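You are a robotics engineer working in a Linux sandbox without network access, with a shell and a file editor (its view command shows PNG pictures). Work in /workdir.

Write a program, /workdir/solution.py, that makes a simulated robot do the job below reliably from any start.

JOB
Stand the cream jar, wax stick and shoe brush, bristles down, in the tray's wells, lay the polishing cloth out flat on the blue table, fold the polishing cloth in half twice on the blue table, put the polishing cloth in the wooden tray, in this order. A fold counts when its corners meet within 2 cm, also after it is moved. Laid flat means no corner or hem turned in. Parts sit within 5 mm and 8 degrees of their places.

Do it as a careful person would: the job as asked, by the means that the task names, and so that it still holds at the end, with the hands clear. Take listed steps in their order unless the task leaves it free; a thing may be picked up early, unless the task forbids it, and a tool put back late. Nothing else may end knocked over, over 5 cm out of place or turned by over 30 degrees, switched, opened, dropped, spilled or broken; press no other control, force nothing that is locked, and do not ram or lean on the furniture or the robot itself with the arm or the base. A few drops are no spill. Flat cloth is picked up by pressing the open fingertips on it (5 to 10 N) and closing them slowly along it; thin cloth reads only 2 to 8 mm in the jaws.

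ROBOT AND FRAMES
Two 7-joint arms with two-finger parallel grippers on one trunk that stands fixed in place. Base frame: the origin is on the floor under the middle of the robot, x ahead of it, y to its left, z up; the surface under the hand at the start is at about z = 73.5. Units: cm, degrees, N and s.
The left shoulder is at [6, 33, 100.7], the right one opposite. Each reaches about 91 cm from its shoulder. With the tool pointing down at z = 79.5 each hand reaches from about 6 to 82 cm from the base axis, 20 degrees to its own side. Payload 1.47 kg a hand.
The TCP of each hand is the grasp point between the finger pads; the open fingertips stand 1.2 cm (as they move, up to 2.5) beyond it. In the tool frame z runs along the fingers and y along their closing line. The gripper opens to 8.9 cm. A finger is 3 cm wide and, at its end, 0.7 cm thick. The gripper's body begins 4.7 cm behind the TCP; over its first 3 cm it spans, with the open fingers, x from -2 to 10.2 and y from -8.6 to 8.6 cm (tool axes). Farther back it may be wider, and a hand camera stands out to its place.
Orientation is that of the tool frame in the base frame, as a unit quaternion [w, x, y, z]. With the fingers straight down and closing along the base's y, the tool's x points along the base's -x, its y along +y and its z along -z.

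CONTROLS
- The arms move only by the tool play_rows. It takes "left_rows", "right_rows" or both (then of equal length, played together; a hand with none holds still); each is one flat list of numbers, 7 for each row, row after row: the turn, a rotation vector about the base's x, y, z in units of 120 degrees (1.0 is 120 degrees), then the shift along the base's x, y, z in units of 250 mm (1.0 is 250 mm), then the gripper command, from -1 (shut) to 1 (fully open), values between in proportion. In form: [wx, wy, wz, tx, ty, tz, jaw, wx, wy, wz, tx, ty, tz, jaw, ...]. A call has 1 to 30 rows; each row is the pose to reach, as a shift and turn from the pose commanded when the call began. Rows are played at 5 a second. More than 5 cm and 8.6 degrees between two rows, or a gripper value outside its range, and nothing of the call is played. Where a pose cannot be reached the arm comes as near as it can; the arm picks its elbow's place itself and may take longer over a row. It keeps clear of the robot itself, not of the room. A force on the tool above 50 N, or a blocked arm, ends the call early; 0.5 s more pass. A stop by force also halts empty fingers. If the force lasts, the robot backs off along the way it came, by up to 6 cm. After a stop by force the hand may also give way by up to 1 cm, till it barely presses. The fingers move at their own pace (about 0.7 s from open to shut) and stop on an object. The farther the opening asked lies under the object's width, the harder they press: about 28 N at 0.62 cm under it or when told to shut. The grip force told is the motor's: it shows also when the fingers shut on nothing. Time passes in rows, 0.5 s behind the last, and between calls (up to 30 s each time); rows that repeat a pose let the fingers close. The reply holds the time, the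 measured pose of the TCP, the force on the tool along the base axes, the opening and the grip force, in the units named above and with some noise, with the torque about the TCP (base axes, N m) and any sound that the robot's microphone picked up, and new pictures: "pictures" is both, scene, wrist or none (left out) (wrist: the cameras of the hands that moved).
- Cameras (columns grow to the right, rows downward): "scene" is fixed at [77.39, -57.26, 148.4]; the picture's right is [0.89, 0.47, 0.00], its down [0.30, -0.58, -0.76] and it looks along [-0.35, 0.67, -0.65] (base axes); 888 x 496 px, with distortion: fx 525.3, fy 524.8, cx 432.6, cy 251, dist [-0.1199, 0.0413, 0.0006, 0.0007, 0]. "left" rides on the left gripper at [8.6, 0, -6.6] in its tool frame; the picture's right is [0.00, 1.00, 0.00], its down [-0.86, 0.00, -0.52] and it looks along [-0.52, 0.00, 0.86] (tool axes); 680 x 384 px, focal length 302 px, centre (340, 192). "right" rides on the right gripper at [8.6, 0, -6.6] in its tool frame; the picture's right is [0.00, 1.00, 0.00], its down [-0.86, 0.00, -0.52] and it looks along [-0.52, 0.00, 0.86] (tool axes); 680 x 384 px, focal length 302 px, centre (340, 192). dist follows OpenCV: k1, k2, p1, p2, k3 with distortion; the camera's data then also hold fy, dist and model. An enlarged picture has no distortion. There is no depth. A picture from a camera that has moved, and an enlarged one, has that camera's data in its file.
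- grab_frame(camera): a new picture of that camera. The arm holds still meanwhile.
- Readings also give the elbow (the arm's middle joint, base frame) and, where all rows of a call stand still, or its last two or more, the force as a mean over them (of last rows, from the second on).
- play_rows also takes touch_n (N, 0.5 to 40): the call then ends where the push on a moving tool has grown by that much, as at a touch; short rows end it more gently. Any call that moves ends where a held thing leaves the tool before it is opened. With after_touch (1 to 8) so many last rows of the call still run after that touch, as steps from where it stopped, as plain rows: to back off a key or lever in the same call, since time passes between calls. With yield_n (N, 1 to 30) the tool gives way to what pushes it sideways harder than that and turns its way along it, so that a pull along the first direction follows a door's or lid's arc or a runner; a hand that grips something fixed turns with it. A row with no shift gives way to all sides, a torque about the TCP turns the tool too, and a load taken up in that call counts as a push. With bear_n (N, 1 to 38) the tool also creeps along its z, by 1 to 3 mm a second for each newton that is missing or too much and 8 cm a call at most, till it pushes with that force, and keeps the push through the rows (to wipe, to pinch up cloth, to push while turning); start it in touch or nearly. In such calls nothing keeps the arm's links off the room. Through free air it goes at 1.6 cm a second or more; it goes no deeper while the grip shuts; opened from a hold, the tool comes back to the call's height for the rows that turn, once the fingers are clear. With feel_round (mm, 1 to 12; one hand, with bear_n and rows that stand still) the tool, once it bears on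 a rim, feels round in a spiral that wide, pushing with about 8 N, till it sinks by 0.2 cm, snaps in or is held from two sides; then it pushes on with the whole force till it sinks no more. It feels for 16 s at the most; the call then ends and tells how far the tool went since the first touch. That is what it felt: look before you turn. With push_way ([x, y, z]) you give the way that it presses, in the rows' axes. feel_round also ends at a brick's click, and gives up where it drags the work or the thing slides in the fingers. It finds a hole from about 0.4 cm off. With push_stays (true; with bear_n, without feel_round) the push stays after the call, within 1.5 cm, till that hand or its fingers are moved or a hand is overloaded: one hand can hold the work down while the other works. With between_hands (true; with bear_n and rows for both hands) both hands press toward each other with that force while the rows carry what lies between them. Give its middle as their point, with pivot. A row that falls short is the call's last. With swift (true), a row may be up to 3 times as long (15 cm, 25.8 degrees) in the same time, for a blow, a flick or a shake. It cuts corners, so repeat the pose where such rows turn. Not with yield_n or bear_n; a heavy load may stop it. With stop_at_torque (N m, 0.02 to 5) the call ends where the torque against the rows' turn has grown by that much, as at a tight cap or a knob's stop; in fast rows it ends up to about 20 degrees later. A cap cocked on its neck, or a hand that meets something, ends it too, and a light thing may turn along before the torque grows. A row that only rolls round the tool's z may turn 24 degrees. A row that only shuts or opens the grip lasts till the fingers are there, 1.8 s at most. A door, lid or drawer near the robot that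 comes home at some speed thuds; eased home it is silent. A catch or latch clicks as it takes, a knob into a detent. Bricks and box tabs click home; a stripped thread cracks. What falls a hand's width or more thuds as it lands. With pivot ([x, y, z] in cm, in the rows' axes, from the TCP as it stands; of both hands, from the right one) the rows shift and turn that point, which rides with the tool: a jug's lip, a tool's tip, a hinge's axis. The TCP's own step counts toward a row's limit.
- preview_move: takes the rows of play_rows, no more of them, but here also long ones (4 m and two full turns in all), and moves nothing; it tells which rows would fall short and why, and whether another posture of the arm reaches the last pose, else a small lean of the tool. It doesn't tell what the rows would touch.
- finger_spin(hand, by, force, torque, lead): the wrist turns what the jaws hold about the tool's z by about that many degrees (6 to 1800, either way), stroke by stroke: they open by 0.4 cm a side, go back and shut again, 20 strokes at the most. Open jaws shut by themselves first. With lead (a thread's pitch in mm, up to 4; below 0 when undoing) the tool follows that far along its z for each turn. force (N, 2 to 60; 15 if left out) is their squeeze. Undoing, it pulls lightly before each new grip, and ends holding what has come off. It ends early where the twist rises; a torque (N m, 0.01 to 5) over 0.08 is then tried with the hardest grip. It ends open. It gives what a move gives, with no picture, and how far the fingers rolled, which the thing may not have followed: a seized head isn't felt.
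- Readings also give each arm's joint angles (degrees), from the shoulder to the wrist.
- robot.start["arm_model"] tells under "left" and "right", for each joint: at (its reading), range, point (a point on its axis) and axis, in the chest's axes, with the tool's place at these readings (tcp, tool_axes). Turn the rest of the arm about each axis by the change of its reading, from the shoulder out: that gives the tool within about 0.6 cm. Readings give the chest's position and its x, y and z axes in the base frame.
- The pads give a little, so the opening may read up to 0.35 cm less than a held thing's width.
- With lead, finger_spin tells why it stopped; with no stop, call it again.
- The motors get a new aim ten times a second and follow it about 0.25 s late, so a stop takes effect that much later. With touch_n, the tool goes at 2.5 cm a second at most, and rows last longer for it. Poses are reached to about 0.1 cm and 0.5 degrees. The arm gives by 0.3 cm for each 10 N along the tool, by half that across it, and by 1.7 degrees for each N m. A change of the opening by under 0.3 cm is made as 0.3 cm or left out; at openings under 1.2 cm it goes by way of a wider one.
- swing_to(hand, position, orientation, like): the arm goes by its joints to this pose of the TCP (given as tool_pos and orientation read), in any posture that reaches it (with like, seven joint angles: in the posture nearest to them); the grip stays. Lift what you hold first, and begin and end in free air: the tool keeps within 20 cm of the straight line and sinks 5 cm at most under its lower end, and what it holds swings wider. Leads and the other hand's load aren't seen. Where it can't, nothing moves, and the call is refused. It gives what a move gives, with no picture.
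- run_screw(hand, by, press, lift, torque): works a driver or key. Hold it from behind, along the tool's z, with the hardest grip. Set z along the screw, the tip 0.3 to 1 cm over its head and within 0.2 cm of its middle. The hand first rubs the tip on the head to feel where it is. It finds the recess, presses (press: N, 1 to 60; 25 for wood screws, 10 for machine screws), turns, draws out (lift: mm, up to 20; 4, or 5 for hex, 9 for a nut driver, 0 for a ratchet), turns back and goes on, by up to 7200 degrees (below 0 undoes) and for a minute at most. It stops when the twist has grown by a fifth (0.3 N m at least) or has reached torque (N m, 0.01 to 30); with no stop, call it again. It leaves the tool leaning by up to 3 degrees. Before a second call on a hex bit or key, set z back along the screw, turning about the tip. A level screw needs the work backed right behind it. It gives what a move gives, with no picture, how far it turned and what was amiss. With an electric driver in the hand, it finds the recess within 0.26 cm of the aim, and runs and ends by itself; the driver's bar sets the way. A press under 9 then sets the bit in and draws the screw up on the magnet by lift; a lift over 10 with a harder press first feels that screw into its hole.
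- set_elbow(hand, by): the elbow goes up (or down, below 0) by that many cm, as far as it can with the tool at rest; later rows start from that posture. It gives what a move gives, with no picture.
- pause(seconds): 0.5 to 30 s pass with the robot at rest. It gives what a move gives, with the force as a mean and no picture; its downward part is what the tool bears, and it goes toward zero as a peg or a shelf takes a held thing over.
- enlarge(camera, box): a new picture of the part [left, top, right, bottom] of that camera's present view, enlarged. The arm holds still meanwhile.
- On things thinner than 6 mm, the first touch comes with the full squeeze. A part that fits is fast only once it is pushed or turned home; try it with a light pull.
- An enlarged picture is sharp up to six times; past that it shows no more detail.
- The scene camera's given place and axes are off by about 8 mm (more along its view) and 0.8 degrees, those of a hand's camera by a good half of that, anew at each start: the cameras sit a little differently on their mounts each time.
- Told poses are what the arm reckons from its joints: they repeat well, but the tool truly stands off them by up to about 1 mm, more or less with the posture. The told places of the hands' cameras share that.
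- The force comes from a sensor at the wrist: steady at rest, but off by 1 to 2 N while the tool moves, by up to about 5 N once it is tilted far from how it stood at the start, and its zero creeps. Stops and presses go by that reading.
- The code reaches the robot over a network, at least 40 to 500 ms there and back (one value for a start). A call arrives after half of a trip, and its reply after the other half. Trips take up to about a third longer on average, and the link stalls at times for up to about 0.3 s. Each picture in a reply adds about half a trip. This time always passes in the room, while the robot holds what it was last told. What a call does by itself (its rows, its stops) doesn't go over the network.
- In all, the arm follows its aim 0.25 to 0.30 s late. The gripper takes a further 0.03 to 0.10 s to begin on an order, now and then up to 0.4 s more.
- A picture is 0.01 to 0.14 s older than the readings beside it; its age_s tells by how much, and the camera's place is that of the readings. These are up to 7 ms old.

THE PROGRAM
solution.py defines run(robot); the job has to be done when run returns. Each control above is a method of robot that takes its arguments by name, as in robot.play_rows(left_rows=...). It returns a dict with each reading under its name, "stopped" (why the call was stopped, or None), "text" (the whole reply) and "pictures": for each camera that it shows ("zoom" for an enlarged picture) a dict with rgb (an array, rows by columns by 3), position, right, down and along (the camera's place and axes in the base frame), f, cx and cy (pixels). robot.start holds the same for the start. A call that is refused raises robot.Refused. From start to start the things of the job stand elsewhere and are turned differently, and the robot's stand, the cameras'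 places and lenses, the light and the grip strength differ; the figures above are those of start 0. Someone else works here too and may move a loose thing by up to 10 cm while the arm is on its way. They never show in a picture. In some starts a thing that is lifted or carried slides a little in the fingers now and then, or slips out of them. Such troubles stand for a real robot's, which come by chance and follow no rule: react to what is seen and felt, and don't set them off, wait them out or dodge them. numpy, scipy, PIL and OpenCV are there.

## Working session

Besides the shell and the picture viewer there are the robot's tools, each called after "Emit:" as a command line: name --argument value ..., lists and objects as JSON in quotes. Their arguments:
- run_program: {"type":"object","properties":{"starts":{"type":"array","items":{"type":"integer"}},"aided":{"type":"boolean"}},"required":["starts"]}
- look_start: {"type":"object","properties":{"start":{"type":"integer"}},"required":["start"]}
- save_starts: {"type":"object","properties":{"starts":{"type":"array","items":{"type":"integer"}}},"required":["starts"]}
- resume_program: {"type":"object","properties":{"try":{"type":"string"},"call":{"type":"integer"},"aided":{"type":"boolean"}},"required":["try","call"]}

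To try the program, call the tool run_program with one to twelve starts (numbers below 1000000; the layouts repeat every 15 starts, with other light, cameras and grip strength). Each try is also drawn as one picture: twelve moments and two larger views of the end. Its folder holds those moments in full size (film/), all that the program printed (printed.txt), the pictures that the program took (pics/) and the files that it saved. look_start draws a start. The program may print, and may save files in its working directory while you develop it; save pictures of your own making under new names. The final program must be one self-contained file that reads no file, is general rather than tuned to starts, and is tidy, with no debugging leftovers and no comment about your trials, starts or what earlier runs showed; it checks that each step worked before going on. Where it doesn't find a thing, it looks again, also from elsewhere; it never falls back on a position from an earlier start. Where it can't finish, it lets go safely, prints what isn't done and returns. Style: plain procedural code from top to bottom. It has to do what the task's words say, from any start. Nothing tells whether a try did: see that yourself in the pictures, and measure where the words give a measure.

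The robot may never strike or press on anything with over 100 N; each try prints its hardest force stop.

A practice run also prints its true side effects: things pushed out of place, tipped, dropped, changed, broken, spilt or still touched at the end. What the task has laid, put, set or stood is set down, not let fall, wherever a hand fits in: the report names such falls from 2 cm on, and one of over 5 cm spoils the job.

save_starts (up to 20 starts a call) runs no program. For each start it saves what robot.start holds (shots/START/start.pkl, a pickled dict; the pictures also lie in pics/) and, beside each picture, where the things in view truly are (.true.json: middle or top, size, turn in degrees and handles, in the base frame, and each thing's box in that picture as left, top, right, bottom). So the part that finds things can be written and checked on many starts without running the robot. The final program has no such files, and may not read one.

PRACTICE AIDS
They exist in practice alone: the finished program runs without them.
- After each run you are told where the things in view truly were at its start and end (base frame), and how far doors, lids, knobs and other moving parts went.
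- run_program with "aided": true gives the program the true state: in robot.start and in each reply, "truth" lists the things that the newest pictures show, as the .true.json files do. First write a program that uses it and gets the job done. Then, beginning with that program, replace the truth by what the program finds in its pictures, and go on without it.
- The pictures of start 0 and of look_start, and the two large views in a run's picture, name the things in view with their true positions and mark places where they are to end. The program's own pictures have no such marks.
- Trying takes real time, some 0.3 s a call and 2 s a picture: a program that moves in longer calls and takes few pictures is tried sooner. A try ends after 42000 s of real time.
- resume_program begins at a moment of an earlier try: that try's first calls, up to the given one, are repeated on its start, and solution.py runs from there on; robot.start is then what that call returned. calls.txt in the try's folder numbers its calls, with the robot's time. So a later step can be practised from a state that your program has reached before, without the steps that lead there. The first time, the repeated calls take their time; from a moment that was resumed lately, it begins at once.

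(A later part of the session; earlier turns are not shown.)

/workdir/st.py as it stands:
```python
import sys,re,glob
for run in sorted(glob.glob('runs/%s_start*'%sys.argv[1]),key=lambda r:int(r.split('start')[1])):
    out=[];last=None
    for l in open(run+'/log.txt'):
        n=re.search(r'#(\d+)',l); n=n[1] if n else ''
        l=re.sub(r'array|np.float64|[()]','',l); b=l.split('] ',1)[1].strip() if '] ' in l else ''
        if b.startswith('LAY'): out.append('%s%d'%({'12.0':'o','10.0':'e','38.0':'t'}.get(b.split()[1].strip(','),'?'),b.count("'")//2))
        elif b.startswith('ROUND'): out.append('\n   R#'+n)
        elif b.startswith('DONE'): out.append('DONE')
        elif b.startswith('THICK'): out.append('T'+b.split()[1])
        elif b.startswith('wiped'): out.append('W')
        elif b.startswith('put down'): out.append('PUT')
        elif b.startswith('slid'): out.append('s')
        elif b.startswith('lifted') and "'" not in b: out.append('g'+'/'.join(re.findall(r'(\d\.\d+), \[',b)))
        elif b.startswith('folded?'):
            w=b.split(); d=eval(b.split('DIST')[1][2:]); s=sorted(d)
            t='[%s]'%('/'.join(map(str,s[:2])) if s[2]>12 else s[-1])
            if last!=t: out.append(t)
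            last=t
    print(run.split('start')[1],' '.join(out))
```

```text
start 84: the program ran to its end; ended at 1074 s after 525 calls; force stops 0; side effects: none; picture: runs/087_start84/film.png
truly, at the start (base frame, cm): shoe brush middle [78.4, 19.6, 75.2], turned 92.0 degrees; cream jar middle [70.7, 5.9, 75.5], turned 95.0 degrees; wax stick middle [68.9, -0.1, 76.4], turned 51.0 degrees; polishing cloth middle [68.3, -14.4, 75.5], its own corners [[66.0, -3.7, 73.6], [67.8, -12.7, 73.6], [77.4, -23.2, 73.6], [61.4, -13.5, 73.6]], 25% lying open; blue table top [59.0, 0.5, 73.5], turned 0.0 degrees; wooden tray top [48.5, 20.0, 74.1], turned -90.0 degrees; ninth strap end middle [58.6, -38.8, 82.3], turned to 125.0 degrees (shut 0.0, open 125.0); small punch middle [39.8, 40.0, 76.5], turned -90.0 degrees; small punch middle [44.2, 40.0, 76.5], turned -90.0 degrees; small punch middle [35.4, 40.0, 76.5], turned -90.0 degrees; medium punch middle [48.6, 40.0, 76.5], turned -90.0 degrees; wooden tray middle [52.0, 20.0, 74.8], turned -90.0 degrees; eighth strap end middle [58.6, -45.2, 82.3], turned to 125.0 degrees (shut 0.0, open 125.0); third strap end middle [67.0, -38.7, 82.2], turned to 125.0 degrees (shut 0.0, open 125.0); medium punch middle [37.6, 44.0, 76.5], turned -90.0 degrees; large punch middle [42.0, 44.0, 76.5], turned -90.0 degrees
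truly, at the end (base frame, cm): shoe brush middle [61.7, 24.8, 75.8], turned 89.0 degrees; cream jar middle [61.8, 16.9, 76.1], turned -21.0 degrees; wax stick middle [61.7, 12.1, 77.0], turned -69.0 degrees; polishing cloth middle [48.9, 20.0, 74.7], its own corners [[41.9, 26.6, 74.3], [43.1, 27.8, 74.9], [41.5, 27.7, 74.9], [42.7, 27.1, 74.4]], 27% lying open; blue table top [59.0, 0.5, 73.5], turned 0.0 degrees; wooden tray top [48.5, 20.0, 74.1], turned -90.0 degrees; small punch middle [35.4, 40.0, 76.5], turned -90.0 degrees; small punch middle [39.8, 40.0, 76.5], turned -90.0 degrees; medium punch middle [37.6, 44.0, 76.5], turned -90.0 degrees; medium punch middle [33.2, 44.0, 76.5], turned -90.0 degrees; small punch middle [44.2, 40.0, 76.5], turned -90.0 degrees; large punch middle [42.0, 44.0, 76.5], turned -90.0 degrees; medium punch middle [46.4, 44.0, 76.5], turned -90.0 degrees; medium punch middle [48.6, 40.0, 76.5], turned -90.0 degrees; punch rack middle [42.0, 42.0, 74.6], turned -90.0 degrees; small punch middle [50.8, 44.0, 76.5], turned -90.0 degrees
truly, parts that move: ninth strap end turns from 0 (shut) to 125 (open) degrees: 125 at the start, 125 to 125 on the way, 125 at the end; eighth strap end turns from 0 (shut) to 125 (open) degrees: 125 at the start, 125 to 125 on the way, 125 at the end; third strap end turns from 0 (shut) to 125 (open) degrees: 125 at the start, 125 to 125 on the way, 125 at the end; seventh strap end turns from 0 (shut) to 125 (open) degrees: 125 at the start, 125 to 125 on the way, 125 at the end; first strap end turns from 0 (shut) to 125 (open) degrees: 125 at the start, 125 to 125 on the way, 125 at the end; second strap end turns from 0 (shut) to 125 (open) degrees: 125 at the start, 125 to 125 on the way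, 125 at the end; fourth strap end turns from 0 (shut) to 125 (open) degrees: 125 at the start, 125 to 125 on the way, 125 at the end; fifth strap end turns from 0 (shut) to 125 (open) degrees: 125 at the start, 125 to 125 on the way, 125 at the end
t 1074.1

start 86: the program ran to its end; ended at 668 s after 428 calls; force stops 0; side effects: none; picture: runs/087_start86/film.png
truly, at the start (base frame, cm): shoe brush middle [69.7, 4.5, 75.2], turned 22.0 degrees; cream jar middle [57.3, 3.3, 75.5], turned -127.0 degrees; wax stick middle [68.9, 26.7, 76.4], turned -94.0 degrees; polishing cloth middle [71.6, -14.1, 75.2], its own corners [[70.9, -4.1, 73.6], [72.5, -13.3, 73.6], [79.3, -21.3, 73.7], [63.4, -12.8, 73.9]], 20% lying open; blue table top [59.0, 0.5, 73.5], turned 0.0 degrees; wooden tray top [48.5, 20.0, 74.1], turned -90.0 degrees; top plate middle [37.2, 59.5, 75.8], turned -90.0 degrees; guide plate middle [29.0, 59.5, 75.3], turned -90.0 degrees; rib rest middle [29.0, 59.5, 74.1], turned -90.0 degrees; medium punch middle [33.2, 44.0, 76.5], turned -90.0 degrees; medium punch middle [37.6, 44.0, 76.5], turned -90.0 degrees; die base middle [46.5, 59.5, 78.6], turned -90.0 degrees; large punch middle [42.0, 44.0, 76.5], turned -90.0 degrees; small punch middle [35.4, 40.0, 76.5], turned -90.0 degrees; medium punch middle [46.4, 44.0, 76.5], turned -90.0 degrees; small punch middle [39.8, 40.0, 76.5], turned -90.0 degrees
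truly, at the end (base frame, cm): shoe brush middle [61.7, 24.8, 75.8], turned 90.0 degrees; cream jar middle [61.7, 17.0, 76.1], turned 144.0 degrees; wax stick middle [61.8, 12.2, 77.0], turned 176.0 degrees; polishing cloth middle [48.9, 20.4, 74.6], its own corners [[41.6, 27.0, 74.5], [42.3, 27.3, 75.2], [41.6, 26.9, 74.8], [41.6, 27.2, 74.7]], 26% lying open; blue table top [59.0, 0.5, 73.5], turned 0.0 degrees; wooden tray top [48.5, 20.0, 74.1], turned -90.0 degrees; small punch middle [35.4, 40.0, 76.5], turned -90.0 degrees; small punch middle [39.8, 40.0, 76.5], turned -90.0 degrees; medium punch middle [37.6, 44.0, 76.5], turned -90.0 degrees; medium punch middle [33.2, 44.0, 76.5], turned -90.0 degrees; small punch middle [44.2, 40.0, 76.5], turned -90.0 degrees; large punch middle [42.0, 44.0, 76.5], turned -90.0 degrees; medium punch middle [46.4, 44.0, 76.5], turned -90.0 degrees; medium punch middle [48.6, 40.0, 76.5], turned -90.0 degrees; punch rack middle [42.0, 42.0, 74.6], turned -90.0 degrees; small punch middle [50.8, 44.0, 76.5], turned -90.0 degrees
truly, parts that move: ninth strap end turns from 0 (shut) to 125 (open) degrees: 125 at the start, 125 to 125 on the way, 125 at the end; eighth strap end turns from 0 (shut) to 125 (open) degrees: 125 at the start, 125 to 125 on the way, 125 at the end; fifth strap end turns from 0 (shut) to 125 (open) degrees: 125 at the start, 125 to 125 on the way, 125 at the end; seventh strap end turns from 0 (shut) to 125 (open) degrees: 125 at the start, 125 to 125 on the way, 125 at the end; sixth strap end turns from 0 (shut) to 125 (open) degrees: 125 at the start, 125 to 125 on the way, 125 at the end; first strap end turns from 0 (shut) to 125 (open) degrees: 125 at the start, 125 to 125 on the way,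 125 at the end; second strap end turns from 0 (shut) to 125 (open) degrees: 125 at the start, 125 to 125 on the way, 125 at the end; third strap end turns from 0 (shut) to 125 (open) degrees: 125 at the start, 125 to 125 on the way, 125 at the end
t 668.4

start 87: the program ran to its end; ended at 576 s after 354 calls; force stops 0; side effects: none; picture: runs/087_start87/film.png
truly, at the start (base frame, cm): shoe brush middle [76.9, -9.8, 75.2], turned -32.0 degrees; cream jar middle [72.2, 18.8, 75.5], turned -43.0 degrees; wax stick middle [74.6, 28.5, 76.4], turned -138.0 degrees; polishing cloth middle [67.2, -11.2, 75.8], its own corners [[68.8, 0.6, 74.0], [66.4, -11.3, 73.6], [74.5, -16.0, 73.6], [65.5, -5.5, 77.9]], 18% lying open; blue table top [59.0, 0.5, 73.5], turned 0.0 degrees; wooden tray top [48.5, 20.0, 74.1], turned -90.0 degrees; top plate middle [37.2, 59.5, 75.8], turned -90.0 degrees; guide plate middle [29.0, 59.5, 75.3], turned -90.0 degrees; rib rest middle [29.0, 59.5, 74.1], turned -90.0 degrees; medium punch middle [33.2, 44.0, 76.5], turned -90.0 degrees; medium punch middle [37.6, 44.0, 76.5], turned -90.0 degrees; die base middle [46.5, 59.5, 78.6], turned -90.0 degrees; large punch middle [42.0, 44.0, 76.5], turned -90.0 degrees; small punch middle [35.4, 40.0, 76.5], turned -90.0 degrees; medium punch middle [46.4, 44.0, 76.5], turned -90.0 degrees; small punch middle [39.8, 40.0, 76.5], turned -90.0 degrees
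truly, at the end (base frame, cm): shoe brush middle [61.8, 24.7, 75.8], turned -90.0 degrees; cream jar middle [61.8, 16.9, 76.1], turned -133.0 degrees; wax stick middle [61.9, 12.3, 77.0], turned -138.0 degrees; polishing cloth middle [49.0, 20.7, 74.5], its own corners [[42.2, 27.6, 74.9], [42.0, 27.8, 74.2], [41.9, 27.9, 74.4], [42.1, 27.6, 74.8]], 26% lying open; blue table top [59.0, 0.5, 73.5], turned 0.0 degrees; wooden tray top [48.5, 20.0, 74.1], turned -90.0 degrees; small punch middle [35.4, 40.0, 76.5], turned -90.0 degrees; small punch middle [39.8, 40.0, 76.5], turned -90.0 degrees; medium punch middle [37.6, 44.0, 76.5], turned -90.0 degrees; medium punch middle [33.2, 44.0, 76.5], turned -90.0 degrees; small punch middle [44.2, 40.0, 76.5], turned -90.0 degrees; large punch middle [42.0, 44.0, 76.5], turned -90.0 degrees; medium punch middle [46.4, 44.0, 76.5], turned -90.0 degrees; medium punch middle [48.6, 40.0, 76.5], turned -90.0 degrees; small punch middle [50.8, 44.0, 76.5], turned -90.0 degrees; punch rack middle [42.0, 42.0, 74.6], turned -90.0 degrees
truly, parts that move: ninth strap end turns from 0 (shut) to 125 (open) degrees: 125 at the start, 125 to 125 on the way, 125 at the end; first strap end turns from 0 (shut) to 125 (open) degrees: 125 at the start, 125 to 125 on the way, 125 at the end; second strap end turns from 0 (shut) to 125 (open) degrees: 125 at the start, 125 to 125 on the way, 125 at the end; eighth strap end turns from 0 (shut) to 125 (open) degrees: 125 at the start, 125 to 125 on the way, 125 at the end; third strap end turns from 0 (shut) to 125 (open) degrees: 125 at the start, 125 to 125 on the way, 125 at the end; fifth strap end turns from 0 (shut) to 125 (open) degrees: 125 at the start, 125 to 125 on the way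, 125 at the end; seventh strap end turns from 0 (shut) to 125 (open) degrees: 125 at the start, 125 to 125 on the way, 125 at the end; sixth strap end turns from 0 (shut) to 125 (open) degrees: 125 at the start, 125 to 125 on the way, 125 at the end
t 575.8

start 88: the program ran to its end; ended at 927 s after 630 calls; force stops 0; side effects: none; picture: runs/087_start88/film.png
truly, at the start (base frame, cm): shoe brush middle [72.0, 30.5, 75.2], turned 135.0 degrees; cream jar middle [77.2, 21.7, 75.5], turned 130.0 degrees; wax stick middle [68.0, 3.1, 76.4], turned -13.0 degrees; polishing cloth middle [71.0, -16.1, 75.5], its own corners [[68.2, -5.7, 73.6], [71.0, -16.7, 73.6], [81.0, -24.3, 75.4], [65.9, -11.2, 76.1]], 19% lying open; blue table top [59.0, 0.5, 73.5], turned 0.0 degrees; wooden tray top [48.5, 20.0, 74.1], turned -90.0 degrees; top plate middle [37.2, 59.5, 75.8], turned -90.0 degrees; guide plate middle [29.0, 59.5, 75.3], turned -90.0 degrees; rib rest middle [29.0, 59.5, 74.1], turned -90.0 degrees; medium punch middle [33.2, 44.0, 76.5], turned -90.0 degrees; die base middle [46.5, 59.5, 78.6], turned -90.0 degrees; medium punch middle [37.6, 44.0, 76.5], turned -90.0 degrees; large punch middle [42.0, 44.0, 76.5], turned -90.0 degrees; small punch middle [35.4, 40.0, 76.5], turned -90.0 degrees; medium punch middle [46.4, 44.0, 76.5], turned -90.0 degrees; small punch middle [39.8, 40.0, 76.5], turned -90.0 degrees
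truly, at the end (base frame, cm): shoe brush middle [61.7, 24.6, 75.8], turned 90.0 degrees; cream jar middle [61.8, 16.9, 76.1], turned 101.0 degrees; wax stick middle [61.8, 12.1, 77.0], turned -103.0 degrees; polishing cloth middle [49.0, 20.3, 74.5], its own corners [[42.1, 27.2, 75.0], [42.1, 27.4, 74.2], [41.9, 27.3, 74.4], [41.9, 27.3, 74.7]], 24% lying open; blue table top [59.0, 0.5, 73.5], turned 0.0 degrees; wooden tray top [48.5, 20.0, 74.1], turned -90.0 degrees; small punch middle [35.4, 40.0, 76.5], turned -90.0 degrees; small punch middle [39.8, 40.0, 76.5], turned -90.0 degrees; medium punch middle [37.6, 44.0, 76.5], turned -90.0 degrees; medium punch middle [33.2, 44.0, 76.5], turned -90.0 degrees; small punch middle [44.2, 40.0, 76.5], turned -90.0 degrees; large punch middle [42.0, 44.0, 76.5], turned -90.0 degrees; medium punch middle [46.4, 44.0, 76.5], turned -90.0 degrees; medium punch middle [48.6, 40.0, 76.5], turned -90.0 degrees; small punch middle [50.8, 44.0, 76.5], turned -90.0 degrees; punch rack middle [42.0, 42.0, 74.6], turned -90.0 degrees
truly, parts that move: ninth strap end turns from 0 (shut) to 125 (open) degrees: 125 at the start, 125 to 125 on the way, 125 at the end; eighth strap end turns from 0 (shut) to 125 (open) degrees: 125 at the start, 125 to 125 on the way, 125 at the end; fourth strap end turns from 0 (shut) to 125 (open) degrees: 125 at the start, 125 to 125 on the way, 125 at the end; fifth strap end turns from 0 (shut) to 125 (open) degrees: 125 at the start, 125 to 125 on the way, 125 at the end; seventh strap end turns from 0 (shut) to 125 (open) degrees: 125 at the start, 125 to 125 on the way, 125 at the end; sixth strap end turns from 0 (shut) to 125 (open) degrees: 125 at the start, 125 to 125 on the way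, 125 at the end; first strap end turns from 0 (shut) to 125 (open) degrees: 125 at the start, 125 to 125 on the way, 125 at the end; second strap end turns from 0 (shut) to 125 (open) degrees: 125 at the start, 125 to 125 on the way, 125 at the end
t 927.2

start 89: the program ran to its end; ended at 794 s after 442 calls; force stops 0; side effects: none; picture: runs/087_start89/film.png
truly, at the start (base frame, cm): shoe brush middle [73.4, 25.8, 75.2], turned -177.0 degrees; cream jar middle [74.3, 32.4, 75.5], turned 174.0 degrees; wax stick middle [66.2, -4.9, 76.4], turned 50.0 degrees; polishing cloth middle [75.0, 0.0, 75.8], its own corners [[72.2, 10.0, 73.6], [72.5, -1.1, 73.6], [84.3, -7.2, 75.3], [70.6, 2.5, 73.7]], 17% lying open; blue table top [59.0, 5.5, 73.5], turned 0.0 degrees; wooden tray top [48.5, 25.0, 74.1], turned -90.0 degrees; medium punch middle [48.6, 45.0, 76.5], turned -90.0 degrees; small punch middle [50.8, 49.0, 76.5], turned -90.0 degrees; small punch middle [44.2, 45.0, 76.5], turned -90.0 degrees; wooden tray middle [52.0, 25.0, 74.8], turned -90.0 degrees; medium punch middle [46.4, 49.0, 76.5], turned -90.0 degrees; small punch middle [39.8, 45.0, 76.5], turned -90.0 degrees; large punch middle [42.0, 49.0, 76.5], turned -90.0 degrees; punch rack middle [42.0, 47.0, 74.6], turned -90.0 degrees; small punch middle [35.4, 45.0, 76.5], turned -90.0 degrees; medium punch middle [37.6, 49.0, 76.5], turned -90.0 degrees
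truly, at the end (base frame, cm): shoe brush middle [60.7, 31.4, 75.8], turned 93.0 degrees; cream jar middle [61.0, 23.7, 76.1], turned 176.0 degrees; wax stick middle [61.3, 19.0, 77.0], turned -40.0 degrees; polishing cloth middle [48.1, 26.6, 74.5], its own corners [[40.7, 32.9, 75.1], [40.6, 33.3, 74.7], [40.8, 33.3, 74.5], [41.1, 33.3, 74.2]], 26% lying open; blue table top [59.0, 5.5, 73.5], turned 0.0 degrees; wooden tray top [47.7, 26.1, 74.1], turned -87.0 degrees; small punch middle [35.4, 45.0, 76.5], turned -90.0 degrees; small punch middle [39.8, 45.0, 76.5], turned -90.0 degrees; medium punch middle [37.6, 49.0, 76.5], turned -90.0 degrees; small punch middle [44.2, 45.0, 76.5], turned -90.0 degrees; medium punch middle [33.2, 49.0, 76.5], turned -90.0 degrees; large punch middle [42.0, 49.0, 76.5], turned -90.0 degrees; medium punch middle [46.4, 49.0, 76.5], turned -90.0 degrees; medium punch middle [48.6, 45.0, 76.5], turned -90.0 degrees; punch rack middle [42.0, 47.0, 74.6], turned -90.0 degrees; small punch middle [50.8, 49.0, 76.5], turned -90.0 degrees
truly, parts that move: ninth strap end turns from 0 (shut) to 125 (open) degrees: 125 at the start, 125 to 125 on the way, 125 at the end; first strap end turns from 0 (shut) to 125 (open) degrees: 125 at the start, 125 to 125 on the way, 125 at the end; eighth strap end turns from 0 (shut) to 125 (open) degrees: 125 at the start, 125 to 125 on the way, 125 at the end; second strap end turns from 0 (shut) to 125 (open) degrees: 125 at the start, 125 to 125 on the way, 125 at the end; third strap end turns from 0 (shut) to 125 (open) degrees: 125 at the start, 125 to 125 on the way, 125 at the end; seventh strap end turns from 0 (shut) to 125 (open) degrees: 125 at the start, 125 to 125 on the way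, 125 at the end; sixth strap end turns from 0 (shut) to 125 (open) degrees: 125 at the start, 125 to 125 on the way, 125 at the end; fourth strap end turns from 0 (shut) to 125 (open) degrees: 125 at the start, 125 to 125 on the way, 125 at the end
t 794.2
```

```bash
cd /workdir; cp -r src old/src087; python3 st.py 087
```

```text
75 
   R#80 o1 e2 t2 [0.2/0.8] s [0.3/0.7] g0.28/0.28 [1.0] s [1.1] g0.48/0.45 [1.3] DONE
77 
   R#75 o1 e2 t2 e2 [0.7/1.0] s [0.5/1.1] g0.24/0.27 [0.7] s [1.0] s [0.9] g0.41/0.41 [0.8] DONE
78 
   R#86 e2 t2 [0.5/0.9] s g0.25/0.29 [0.9] s [0.7] s g0.44/0.4 [0.6] DONE
79 
   R#76 e2 e2 e2 e2 t2 e2 t2 W e2 e2 t2 W e2 [1.0/1.0] s [1.0/1.3] g0.24/0.27 [1.9] s [2.1] g0.39/0.39 [2.0] DONE
80 
   R#121 e2 t2 e2 [0.8/1.1] s [0.7/1.4] g0.27/0.31 [1.3] s [1.6] s g0.43/0.43 [1.4] DONE
82 
   R#76 e2 o1 e2 t2 e2 t2 [0.4/0.9] s [0.4/0.8] g0.23/0.23 [1.6] s [1.8] s [1.6] g0.43/0.43 DONE
83 
   R#91 o1 e2 e2 e2 t2 e2 t2 [0.5/1.7] s [0.7/1.8] g0.29/0.26 [1.6] 
   R#279 o1 e2 t2 e2 [0.2/0.5] s [0.3/0.7] g0.32/0.32 [0.9] s [1.2] s g0.35/0.38 s [1.3] g0.38/0.38 [1.0] DONE
84 
   R#76 e2 e2 e2 e2 e2 e2 t2 e2 W e2 [0.7/1.3] s g0.27/0.24 [2.2] s [2.3] g0.41/0.51 [1.8] DONE
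86 
   R#79 e2 e2 e2 e2 t2 e2 [0.7/0.7] s [0.7/1.0] g0.29/0.29 [1.5] s [1.7] s g0.51/0.44 [1.0] DONE
87 
   R#81 o1 e2 e2 t2 [0.3/0.7] s [0.2/0.9] g0.28/0.28 [0.9] s [1.0] s g0.4/0.4 [0.8] DONE
88 
   R#75 e2 e2 e2 e2 e2 e2 e2 e2 t2 e2 t2 e2 e2 [0.5/0.7] s [0.6/0.7] g0.28/0.28 [0.8] s [0.7] s g0.44/0.4 [0.8] DONE
89 
   R#76 o1 e2 e2 e2 e2 t2 e2 [0.6/0.9] s [0.5/0.9] g0.27/0.23 [1.3] s [1.1] s g0.46/0.46 DONE
```

```bash
cd /workdir && cat src/c_items.py && head -60 runs/087_start75/log.txt | cut -c1-220
```

```text
# ---------------------------------------------------------------- getting to know the place

def look_down(attempt=0):
    """Pictures of the whole table from above, one from each hand; each attempt looks from elsewhere."""
    x, y, height = [(62.0, 0.0, 42.0), (54.0, 6.0, 42.0), (65.0, 10.0, 34.0), (47.0, -5.0, 42.0)][attempt % 4]
    move({hand: [raised(hand, 18.0), reaching(hand, *view_pose((x, y + SIDE[hand] * 20.0), height))] for hand in HANDS},
         step=4.8, widths=dict.fromkeys(HANDS, FULL_OPEN), settle=2)
    for hand in HANDS:
        unwind(hand)
    return [take_picture(hand) for hand in HANDS]


def free_spot(pictures, near, radius):
    """The spot closest to this one with so much bare blue table all round it, or with the most that there is."""
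    grid = map_points(*S["table"], 0.5, 0.0)
    blue = np.any([sample(colours(picture)["blue"], project(picture, grid)) > 0.5 for picture in pictures], 0)
    room = 0.5 * ndimage.distance_transform_edt(np.pad(ndimage.median_filter(blue, 3), 1))[1:-1, 1:-1]
    spots = grid[room >= min(radius, room.max())][:, :2]
    return spots[np.argmin(length(spots - near))]


def lane():
    """The y of the middle of the free table beside the tray."""
    (_, right), (_, left) = S["table"]
    sides = on_tray(rectangle((0, 0), TRAY_SIZE))[:, 1]
    return (right + sides.min()) / 2 if sides.min() - right > left - sides.max() else (left + sides.max()) / 2


def feel_table(spot):
    """Measure the table's height by touching it."""
    travel({"right": pose(at_height(spot, 6.0), 0.0)})
    if touch_down("right", 8.0):
        S["now"] = S["robot"].pause(seconds=0.5)
        S["z"] = tcp("right")[2] - tip_length(FULL_OPEN) - 0.03 * max(force("right")[2], 0.0)
    note('table z', S["z"], force("right"))  #DBG


def survey(attempt):
    """Find the table and the tray, and see how the cameras sit on the hands; tells whether that worked."""
    S["mount"] = dict.fromkeys(HANDS, np.zeros(6))
    move({hand: [raised(hand, 30.0), pose(at_height((46.0, SIDE[hand] * 25.0), 33.0), 0.0)] for hand in HANDS},
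         step=4.8, settle=0)
    pictures = look_down(attempt)
    S["cast"] = {picture["hand"]: measure_cast(picture) for picture in pictures}
    S["table"] = measure_table(pictures)
    if S["table"] is None:
        return False
    feel_table(free_spot(pictures, (45.0, -20.0), 7.0))
    travel({"right": pose(at_height((S["table"][0][0] + 0.5, -12.0), 14.0), -90.0)})
    over_edge = take_picture("right")
    S["tray"] = search_tray(pictures)
    for hand, views in (("left", [((2, -2), 18.5, -90, 10), ((1, -2), 11.0, 0, 15)]),
                        ("right", [((2, -10), 20.0, 90, 31), ((-2, -7), 11.5, 40, 20)])):
        park(OTHER[hand])
        for offset, height, heading, pitch in views:
            travel({hand: reaching(hand, at_height(S["tray"][:2] + offset, height), heading, pitch * way(heading))})
            pictures.append(take_picture(hand))
        calibrate_camera(hand, [picture for picture in pictures if picture["hand"] == hand])
    S["tray"], quality = fit_tray(pictures, fit_tray(pictures[:2], S["tray"], reaches=(10, 6, 4, 2))[0], calibrate=True)
    S["table"] = measure_table(pictures[:2])
    S["edge"] = edge_near(over_edge, S["table"][0][0], np.arange(-20.0, 5.0, 0.5))
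    note('survey', S["tray"], quality, S["mount"], S["table"].ravel(), S["cast"])  #DBG
    return quality > 0.3


def refresh_tray(pictures):
    """Check that the tray is where it was, else find it anew; tells whether it is seen."""
    tray, quality = fit_tray(pictures, S["tray"])
    note('tray', tray, quality)  #DBG
    if quality < 0.6:
        anew = fit_tray(pictures, search_tray(pictures), reaches=(10, 6, 4, 2.5, 2))
        tray, quality = max((tray, quality), anew, key=lambda fit: fit[1])
        note('tray anew', tray, quality)  #DBG
    if quality >= 0.45:
        S["tray"] = tray
    return quality >= 0.45


# ---------------------------------------------------------------- room among the things

def gap_to(name, frame, points):
    """The distance of each point from a thing; below zero inside it."""
    thing = THINGS[name]
    local = np.abs((points - middle_of(name, frame)) @ frame[1])
    if name == "shoe brush":
        beyond = local - np.array([thing["span"], thing["width"], thing["height"]]) / 2
    else:
        beyond = np.c_[length(local[:, :2]) - thing["width"] / 2, local[:, 2] - thing["height"] / 2]
    return length(np.maximum(beyond, 0)) + np.minimum(beyond.max(1), 0)


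def clearance(points, name):
    """The least room that these points have from the tray, the other things and the surroundings."""
    gaps = [gap_to(other, frame, points) for other, frame in S["frames"].items() if other != name]
    floor = points[:, 2] - S["z"] - TRAY_HEIGHT * (over_tray(points, 0.4) & ~over_bay(points, -0.5))
    return min(np.min(gap) for gap in [*gaps, floor + 0.6, -np.max(intrusions(points), 0)])


def in_cloth(points, pictures):
    """Which points lie before the cloth in all pictures that show them, and so may lie in it."""
    inside, seen = points[:, 2] < S["z"] + 9.0, False
    for picture in pictures:
        pixels = project(picture, points)
        shown = sample(picture["clear"], pixels) > 0.5
        inside = inside & (~shown | (sample(colours(picture)["cloth"], pixels) > 0.3))
        seen = seen | shown
    return inside & seen


# ---------------------------------------------------------------- standing the things in the wells
# A hold is a thing's frame in the axes of the tool that grips it.

def well_frame(name):
    return on_tray(WELLS[name], TRAY_FLOOR), about(UP, S["tray"][2] + 90.0)


def hold_of(frame, hand_pose):
    axes = tool_axes(*hand_pose[1:])
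    return (frame[0] - hand_pose[0]) @ axes, axes.T @ frame[1]


def frame_of(hold, hand_pose):
    return in_base(hold[0], hand_pose), tool_axes(*hand_pose[1:]) @ hold[1]


def pose_for(hand, hold, frame, turn=0.0):
    """The hand's pose that brings what it holds to this frame, turned about the vertical."""
    axes = about(UP, turn) @ frame[1] @ hold[1].T
    return pose(frame[0] - axes @ hold[0], *heading_and_lean(axes, outward(hand, frame[0])))


def squared(name, hold):
    """The hold once the closing fingers have turned and centred the thing between them."""
    axes = hold[1]
    up = unit(axes[:, 2] * [1, 0, 1])
    long = np.cross([0, 1, 0], up)
    long = long * np.sign(long @ axes[:, 0]) if name == "shoe brush" else long
    axes = np.c_[long, np.cross(up, long), up]
    grip = placed(UP * THINGS[name]["grip"], hold) * [1, 0, 1]
    return grip - up * THINGS[name]["grip"], axes


def is_tipped(frame):
    return tilt_of(frame) > 15


def girth(name, frame):
    """The thing's size between the fingers; a tipped one is gripped along the axis that it has tipped about."""
    return THINGS[name]["span" if is_tipped(frame) else "width"]


def grasp_pose(name, frame, heading, pitch, roll):
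    """The pose at which the fingertips grip the thing, a standing one high enough to stay above the tray's rim."""
    if is_tipped(frame) or name == "shoe brush":
        heading = nearest_turn(angle_of(frame[1][:, 0]) + 90.0 * is_tipped(frame), heading, 180.0)
    lean = pitch * way(heading) + roll * way(heading + 90)
    axes, grip, lowest = tool_axes(heading, lean), placed(UP * THINGS[name]["grip"], frame), frame[0][2] + 2.25
    if is_tipped(frame):
        grip = middle_of(name, frame)
        lowest = max(S["z"] + ground(grip) + 0.2, grip[2] - 1.3)
    depth = (grip[2] - lowest - 1.5 * abs(axes[2, 0])) / -axes[2, 2]
    return pose(grip + (depth - tip_length(girth(name, frame))) * axes[:, 2], heading, lean)


def strain(hand, hand_pose):
    """A cost for poses near the end of the arm's reach or of the wrist's roll."""
    spare = min(spare_reach(hand, hand_pose), spare_reach(hand, shifted(hand_pose, 5 * UP)))
    if spare < 0.4:
        return np.inf
    return max(0.0, 2.5 - spare) + max(0.0, abs(hand_pose[1] - outward(hand, hand_pose[0])) - 100) / 25


def best_turn(hand, name, hold, goal):
    """The turn of the thing at its goal that suits the hand best, with its cost."""
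    options, width = [], min(THINGS[name]["span" if abs(hold[1][1, 0]) > 0.7 else "width"] + 1.4, FULL_OPEN)
    for turn in range(0, 360, 180 if name == "shoe brush" and over_tray(goal[0]) else 30):
        hand_pose = pose_for(hand, hold, goal, turn)
        room = clearance(hand_points(hand_pose, width), name)
        options.append((strain(hand, hand_pose) + (np.inf if room < 0.3 else 6 * max(0.0, 0.8 - room))
                        + 0.5 * abs(way(hand_pose[1] - S["tray"][2])[0]), turn))
    return min(options)


def table_pose(hand, name, hold):
    """The cost and the pose of setting the thing down on the free spot: upright if it can be, else on its side."""
    options = []
    for tilt in (0.0, 90.0, -90.0):
        goal = tipped(name, at_height(S["spot"], THINGS[name]["width" if tilt else "height"] / 2), 0.0, tilt)
        cost, turn = best_turn(hand, name, hold, goal)
        options.append((cost + abs(tilt) / 4, pose_for(hand, hold, goal, turn)))
    return min(options, key=lambda option: option[0])


def plan_grasp(name, frame, pictures):
    """The best hand, grasp and opening for the thing, and whether it can go straight to its well so; or None."""
    best, lying, along = (np.inf, None), is_tipped(frame), angle_of(frame[1][:, 0])
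    headings = along + np.arange(90 * lying, 360, 180 if lying or name == "shoe brush" else 15)
    leans = product(range(-35, 56, 5), [0]) if lying else product(range(-30, 31, 10), range(-20, 21, 4))
    for hand, (pitch, roll), heading in product(HANDS, sorted(leans, key=length), headings):
        heading = nearest_turn(heading, outward(hand, frame[0]))
        hand_pose = grasp_pose(name, frame, heading, pitch, roll)
        cost, hold = strain(hand, hand_pose) + (pitch / 18) ** 2 + abs(roll) / 2, hold_of(frame, hand_pose)
        if cost >= best[0]:
            continue
        direct = np.inf if lying or abs(roll) > 4 else best_turn(hand, name, squared(name, hold), well_frame(name))[0]
        detour = np.inf if direct < 8 else 8 + table_pose(hand, name, hold)[0]
        for extra in (2.4, 1.4):
            width = min(girth(name, frame) + extra, FULL_OPEN)
            fingers, body = (np.vstack([in_base(points, shifted(hand_pose, lift * UP)) for lift in lifts])
                             for points, lifts in ((finger_points(width), (0, 2)), (body_points(width), (0,))))
            room = min(clearance(fingers, name), clearance(body, name) - 0.3)
            total = (cost + min(direct, detour) + 2.4 - extra + (np.inf if room < 0.2 else 4 * max(0.0, 0.8 - room))
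                     + 0.5 * max(np.max(intrusions(body + 8 * UP)), 0.0)
                     + 30 * in_cloth(fingers, pictures).mean() + 10 * in_cloth(body, pictures).mean())
            if total < best[0]:
                best = (total, (hand, (heading, pitch, roll), width, direct <= detour))
    note('plan', name, best)  #DBG
    return best[1]


def look_closely(hand, name, frame):
    """The thing's frame as the hand's camera now sees it, or None; also the picture."""
    picture = take_picture(hand)
    seen, _ = fit_resting(name, [picture], frame)
    quality = agreement(name, picture, seen, colourless=0.65)
    note('close', name, middle_of(name, seen), angle_of(seen[1][:, 0]), quality, tr(name, 'centre'), tr(name, 'yaw'))  #DBG
    if quality < 0.6:
        seen = search_thing(name, [picture], least=0.6) or (seen if quality > 0.36 else None)
    if seen is None:
        S["misses"].append(frame[0])
    elif name == "cream jar" and tilt_of(seen) > 75:
        seen = ended_as_seen(name, picture, seen)
    return seen, picture


def close_in(name, frame, pictures):
    """Bring a hand close over the thing, following it if it has moved.

    Gives the hand, the thing's frame, the grasp and whether that suits the well; or None.
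    """
    for _ in range(3):
        plan, planned = plan_grasp(name, frame, pictures), frame
        if plan is None:
            S["misses"].append(frame[0])
            return None
        hand, grasp, width, direct = plan
        fingers = in_base(finger_points(width), grasp_pose(name, frame, *grasp))
        note('crowded', in_cloth(fingers, pictures).mean())  #DBG
        if in_cloth(fingers, pictures).mean() > 0.1 + 0.2 * S["drawn"]:
            draw_cloth_away(pictures)
            return None
        park(OTHER[hand])
        for above in (4.0, -1.0):
            over = shifted(grasp_pose(name, frame, *grasp), (THINGS[name]["height"] + above + 2 * is_tipped(frame)) * UP)
            if above > 0:
                travel({hand: reaching(hand, *over, spare=0.3)}, {hand: width})
            else:
                go(hand, over, step=2.0, settle=2)
            frame, picture = look_closely(hand, name, frame)
            if frame is None:
                return None
            if length(frame[0] - planned[0]) > 1.5:
                pictures = [*pictures, picture]
                break
        else:
            return hand, frame, grasp, direct
    return None


def grip_thing(hand, name, frame, grasp):
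    """Lower the hand and shut it on the thing; gives the hold, or None."""
    target = grasp_pose(name, frame, *grasp)
    go(hand, shifted(target, (tcp(hand)[2] - target[0][2] - 0.5) * UP), target, step=0.5, touch_n=6.0)
    if tcp(hand)[2] > target[0][2] + 0.5:
        return None
    set_jaws({hand: girth(name, frame) - 1.0}, rows=5, wait=3)
    note('gripped', opening(hand), S["now"][hand + "_grip_force"], force(hand))  #DBG
    if not holds(hand):
        return None
    if is_tipped(frame) or abs(grasp[2]) > 4:
        return hold_of(frame, pose_now(hand))
    gripped = frame_of(squared(name, hold_of(frame, pose_now(hand))), pose_now(hand))
    seen, quality = fit_thing(name, [take_picture(hand)], gripped, np.append(way(target[1]), 0.0), slack=0.4)
    note('hold', seen[0] - gripped[0], quality, middle_of(name, seen), tr(name, 'centre'), tr(name, 'tilt'))  #DBG
    return hold_of(seen if quality > 0.45 else gripped, pose_now(hand))


def holds(hand):
    """Whether the jaws, told to shut to a centimetre under the thing's width, stand at that width."""
    return 0.5 < opening(hand) - S["width"][hand] < 1.35


def carry(hand, name, hold, target, pictures):
    """Lift the thing just over what is in its way and bring the hand to the target; tells whether it came along."""
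    body = placed(np.vstack([part * [share, 1, 1] for part in THINGS[name]["parts"] for share in (1.0, 0.6, 0.2)]), hold)
    ends = [pose_now(hand), target]
    lows = [in_base(body, end)[:, 2].min() - S["z"] for end in ends]
    for height in np.arange(TRAY_HEIGHT + 1.2, 11.0):
        over = [reaching(hand, *shifted(end, max(0.0, height - low) * UP), spare=0.3) for end, low in zip(ends, lows)]
        swept = np.vstack([in_base(body, [a + (b - a) * share for a, b in zip(*over)]) for share in np.linspace(0, 1, 20)])
        if clearance(swept, name) > 1.0 and not in_cloth(swept[::3] - UP, pictures).any():
            break
    note('carry at', height)  #DBG
    return not (go(hand, over[0], step=1.5, settle=0) or not holds(hand)
                or go(hand, over[1], target, step=2.5, settle=2) or not holds(hand))


def lower_into(hand, target, depth):
    """Lower the thing from this depth over the target, feeling round for the well; tells whether it is in."""
    for offset in [np.zeros(2), *circle((0, 0), 0.25, 6)]:
        aim = shifted(target, np.append(offset, 0.0))
        go(hand, shifted(aim, depth * UP), step=1.0)
        go(hand, shifted(aim, -0.3 * UP), step=0.25, touch_n=3.0)
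        note('lower', offset, tcp(hand)[2] - target[0][2], force(hand), S["now"][hand + "_torque"], opening(hand))  #DBG
        if tcp(hand)[2] - target[0][2] < 1.0:
            return True
        go(hand, shifted(pose_now(hand), 0.5 * UP), step=1.0, settle=0)
    return False


def put_in_well(hand, name, hold, pictures):
    """Carry the held thing to its well, see where that now is and lower it in; tells whether it went in."""
    rim = TRAY_HEIGHT - TRAY_FLOOR
    for _ in range(3):
        _, turn = best_turn(hand, name, hold, well_frame(name))
        target = pose_for(hand, hold, well_frame(name), turn)
        if not carry(hand, name, hold, shifted(target, (rim + 1.5) * UP), pictures):
            return False
        picture = take_picture(hand)
        picture["clear"] &= ~hull_mask(picture, placed(np.vstack(THINGS[name]["parts"]), frame_of(hold, pose_now(hand))), 10)
        refresh_tray([picture])
        aim = pose_for(hand, hold, well_frame(name), turn)
        if length(aim[0] - target[0]) < 1.5:
            return lower_into(hand, aim, rim + 0.5)
    return False


def put_on_table(hand, name, hold, pictures):
    """Set the held thing down where it can be taken with a better grasp."""
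    if carry(hand, name, hold, shifted(table_pose(hand, name, hold)[1], 2.0 * UP), pictures):
        touch_down(hand, 2.6)


def let_go(hand):
    set_jaws({hand: min(max(opening(hand), S["width"][hand] + 1.0) + 1.4, FULL_OPEN)}, rows=3)
    go(hand, raised(hand, 13.0), step=1.5)


def stands_in_well(name, picture, felt):
    """Whether the picture shows the thing in its well; it has to be plainer if the thing was not felt to go in."""
    frame, quality = fit_resting(name, [picture], well_frame(name), [0.4], hidden=TRAY_HEIGHT - TRAY_FLOOR)
    note('in well', name, frame[0] - well_frame(name)[0], quality, tr(name, 'centre'), tr(name, 'tilt'))  #DBG
    return quality > (0.3 if felt or name == "wax stick" else 0.57) and length(frame[0] - well_frame(name)[0]) < 0.5


def stand_in_well(name):
    """Find the thing, carry it to its well and check that it stands there."""
    for attempt in range(10):
        pictures = look_down(attempt)
        refresh_tray(pictures)
        frames = {other: well_frame(other) if other in S["stood"] else search_thing(other, pictures) for other in THINGS}
        S["frames"] = {other: frame for other, frame in frames.items() if frame is not None}
        S["spot"] = free_spot(pictures, (52.0, lane() + 10.0), 7.0)
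        near = frames[name] and close_in(name, frames[name], pictures)
        if not near:
            continue
        hand, frame, grasp, direct = near
        S["touched"].add(name)
        hold = grip_thing(hand, name, frame, grasp)
        felt = hold and direct and put_in_well(hand, name, hold, pictures) and holds(hand)
        if hold and holds(hand) and not felt:
            put_on_table(hand, name, hold, pictures)
        over_well = length((tcp(hand) - well_frame(name)[0])[:2]) < 3.0
        let_go(hand)
        if over_well and stands_in_well(name, take_picture(hand), felt):
            return True
    return False
[16/0 #6] table z 73.42 [0.2 0.1 0.6]
[20/7 #8] search_tray 0.53 [51.75 19.75  0.  ]
[32/18 #13] calibrated left [0.93]
[43/28 #18] calibrated right [0.94]
[43/28 #18] edge 33.99 50 50
[43/28 #18] survey [51.94 20.06  0.05] 0.94 {'left': array([-0.28,  0.21,  0.8 , -0.47,  0.03,  0.37]), 'right': array([ 0.45, -0.03,  0.25, -0.4 ,  0.25,  0.15])} [ 35.4 -31.4  84.2  33. ] {'left': array([-0.01, -0.01])
[46/31 #19] unwind right [96.8, -30.6, -68.3, 120.1, -54.0, 52.7, 51.6]
[49/34 #21] tray [51.94 20.06  0.09] 0.96
[49/35 #21] search cream jar (array([75.19, 15.2 , 75.42]), 0, 0, 0.96) (array([75.21, 15.14, 75.42]), 0, 0, 0.94) (array([39.28, 34.02, 75.42]), 0, 0, 0.35) (array([43.58, 33.51, 75.42]), 0, 0, 0.33)
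[49/35 #21] search wax stick (array([76.07, 22.1 , 76.32]), 0, 0, 0.96) (array([76.18, 22.3 , 76.32]), 0, 0, 0.85)
[49/36 #21] search shoe brush (array([70.96, 24.07, 75.17]), 0, 0, 1.0) (array([61.46,  7.97, 75.17]), 0, 0, 0.34) (array([70.32, 34.  , 75.17]), 0, 0, 0.33) (array([75.1 , 35.63, 75.17]), 0, 0, 0.21)
[49/37 #21] plan cream jar (np.float64(0.308641975308642), ('left', (np.float64(0.0), 10, 0), 6.800000000000001, np.True_))
[49/37 #21] crowded 0.0
[57/44 #24] close cream jar [75.23 15.16 75.42] 0.0 1.0 [75.2, 15.1, 75.5] -47.0
[58/46 #26] close cream jar [75.5  14.71 75.42] 0.0 0.06 [73.5, 9.7, 75.5] -46.0
[58/46 #26] search cream jar
[62/48 #27] unwind right [2.7, -20.9, 22.9, 133.2, -8.2, 38.4, 31.2]
[64/51 #29] tray [51.94 20.07  0.11] 0.99
[64/51 #29] search cream jar (array([73.42,  9.73, 75.42]), 0, 0, 0.99) (array([73.4 ,  9.76, 75.42]), 0, 0, 0.97) (array([38.58, 34.35, 75.42]), 0, 0, 0.21)
[64/51 #29] search wax stick (array([76.08, 22.25, 76.32]), 0, 0, 0.92) (array([76.13, 22.11, 76.32]), 0, 0, 0.91)
[64/53 #29] search shoe brush (array([71.02, 24.07, 75.17]), 0, 0, 1.0) (array([71.02, 24.18, 75.17]), 0, 0, 1.0) (array([ 64.56, -34.83,  75.17]), 0, 0, 0.38) (array([48.5 ,  9.72, 75.17]), 0, 0, 0.33)
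[64/53 #29] plan cream jar (np.float64(0.308641975308642), ('left', (np.float64(0.0), 10, 0), 6.800000000000001, np.True_))
[64/53 #29] crowded 0.0
[73/60 #32] close cream jar [73.44  9.73 75.42] 0.0 1.0 [73.5, 9.7, 75.5] -46.0
[74/63 #34] close cream jar [73.45  9.71 75.42] 0.0 0.98 [73.5, 9.7, 75.5] -46.0
[79/67 #36] gripped 4.28 23.9 [-0.2 -0.2  0.2]
[79/67 #37] hold [0.01 0.   0.  ] 0.93 [73.45  9.68 75.42] [73.5, 9.7, 75.5] 0
[79/67 #37] carry at 3.8
[84/75 #40] tray [51.96 20.02  0.05] 0.75
[89/81 #42] lower [0. 0.] -0.01 [-0.1  0.   0.4] [0.03, 0.0, 0.0] 4.28
[94/86 #45] in well cream jar [ 0.02 -0.1   0.  ] 0.97 [61.8, 16.9, 76.1] 0
[98/89 #46] unwind left [-34.3, -14.0, 47.6, 124.5, 4.7, 34.9, 12.1]
[99/92 #48] tray [51.95 20.06  0.06] 0.85
[99/92 #48] search wax stick (array([76.12, 22.12, 76.32]), 0, 0, 0.86) (array([76.06, 22.24, 76.32]), 0, 0, 0.86)
[99/94 #48] search shoe brush (array([70.94, 24.06, 75.17]), 0, 0, 1.0) (array([69.72, 34.03, 75.17]), 0, 0, 0.31) (array([61.47,  8.01, 75.17]), 0, 0, 0.3) (array([76.79, 35.64, 75.17]), 0, 0, 0.27)
[99/95 #48] plan wax stick (np.float64(0.7114171206870696), ('left', (np.float64(0.0), 10, 0), 4.6, np.True_))
[99/95 #48] crowded 0.0
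[108/101 #51] close wax stick [76.03 22.11 76.32] 0.0 0.96 [76.1, 22.1, 76.4] -179.0
[110/103 #53] close wax stick [76.05 22.1  76.32] 0.0 0.96 [76.1, 22.1, 76.4] -179.0
[115/108 #55] gripped 2.21 25.7 [ 0.4 -0.1  0.2]
[115/109 #56] hold [-0.02  0.    0.  ] 0.91 [76.03 22.06 76.32] [76.1, 22.0, 76.4] 0
[115/109 #56] carry at 5.8
[121/116 #59] tray [51.96 20.04  0.18] 0.83
[125/121 #61] lower [0. 0.] -0.03 [0.2 0.2 0.9] [-0.02, 0.04, 0.01] 2.16
[129/125 #64] in well wax stick [ 0.02 -0.04  0.  ] 0.85 [61.8, 12.1, 77.0] 0
[133/129 #67] tray [51.94 20.07  0.06] 0.86
[133/132 #67] search shoe brush (array([70.93, 24.1 , 75.17]), 0, 0, 1.0) (array([70.9 , 20.92, 75.17]), 0, 0, 0.55) (array([69.78, 34.08, 75.17]), 0, 0, 0.33) (array([75.5 , 35.69, 75.17]), 0, 0, 0.22)
[133/132 #67] plan shoe brush (np.float64(0.0), ('left', (np.float64(89.98241723236667), 0, 0), 5.8, np.True_))
[133/132 #67] crowded 0.0
[143/140 #70] close shoe brush [70.97 24.02 75.17] 90.0 0.83 [71.0, 24.0, 75.2] -90.0
[145/142 #72] close shoe brush [70.98 24.01 75.17] 89.87 0.85 [71.0, 24.0, 75.2] -90.0
[150/149 #74] gripped 3.39 27.4 [0.  0.2 0.1]
[150/150 #75] hold [-0.   -0.06  0.  ] 0.83 [70.96 23.95 75.17] [71.0, 24.0, 75.3] 0
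[150/150 #75] carry at 3.8
[153/152 #77]    !! stopped in row 5 (left hand): the held thing left the tool; the commanded pose is now the measured one
[156/157 #80] in well shoe brush [-0.13  0.18  0.  ] 0.74 [70.1, 24.2, 75.2] 84
[156/157 #80] ROUND
[162/162 #83] LOOK ([[71.5, 2.2, 73.6], [76.1, -6.4, 73.6], [88.1, -13.0, 70.6], [70.2, -8.4, 73.8]], 0.25, 78.9)
[162/162 #83] choices (-5.7, [(array([ 73., -11.]), 19)], 12.0)
[168/168 #86] bare 0.1
```

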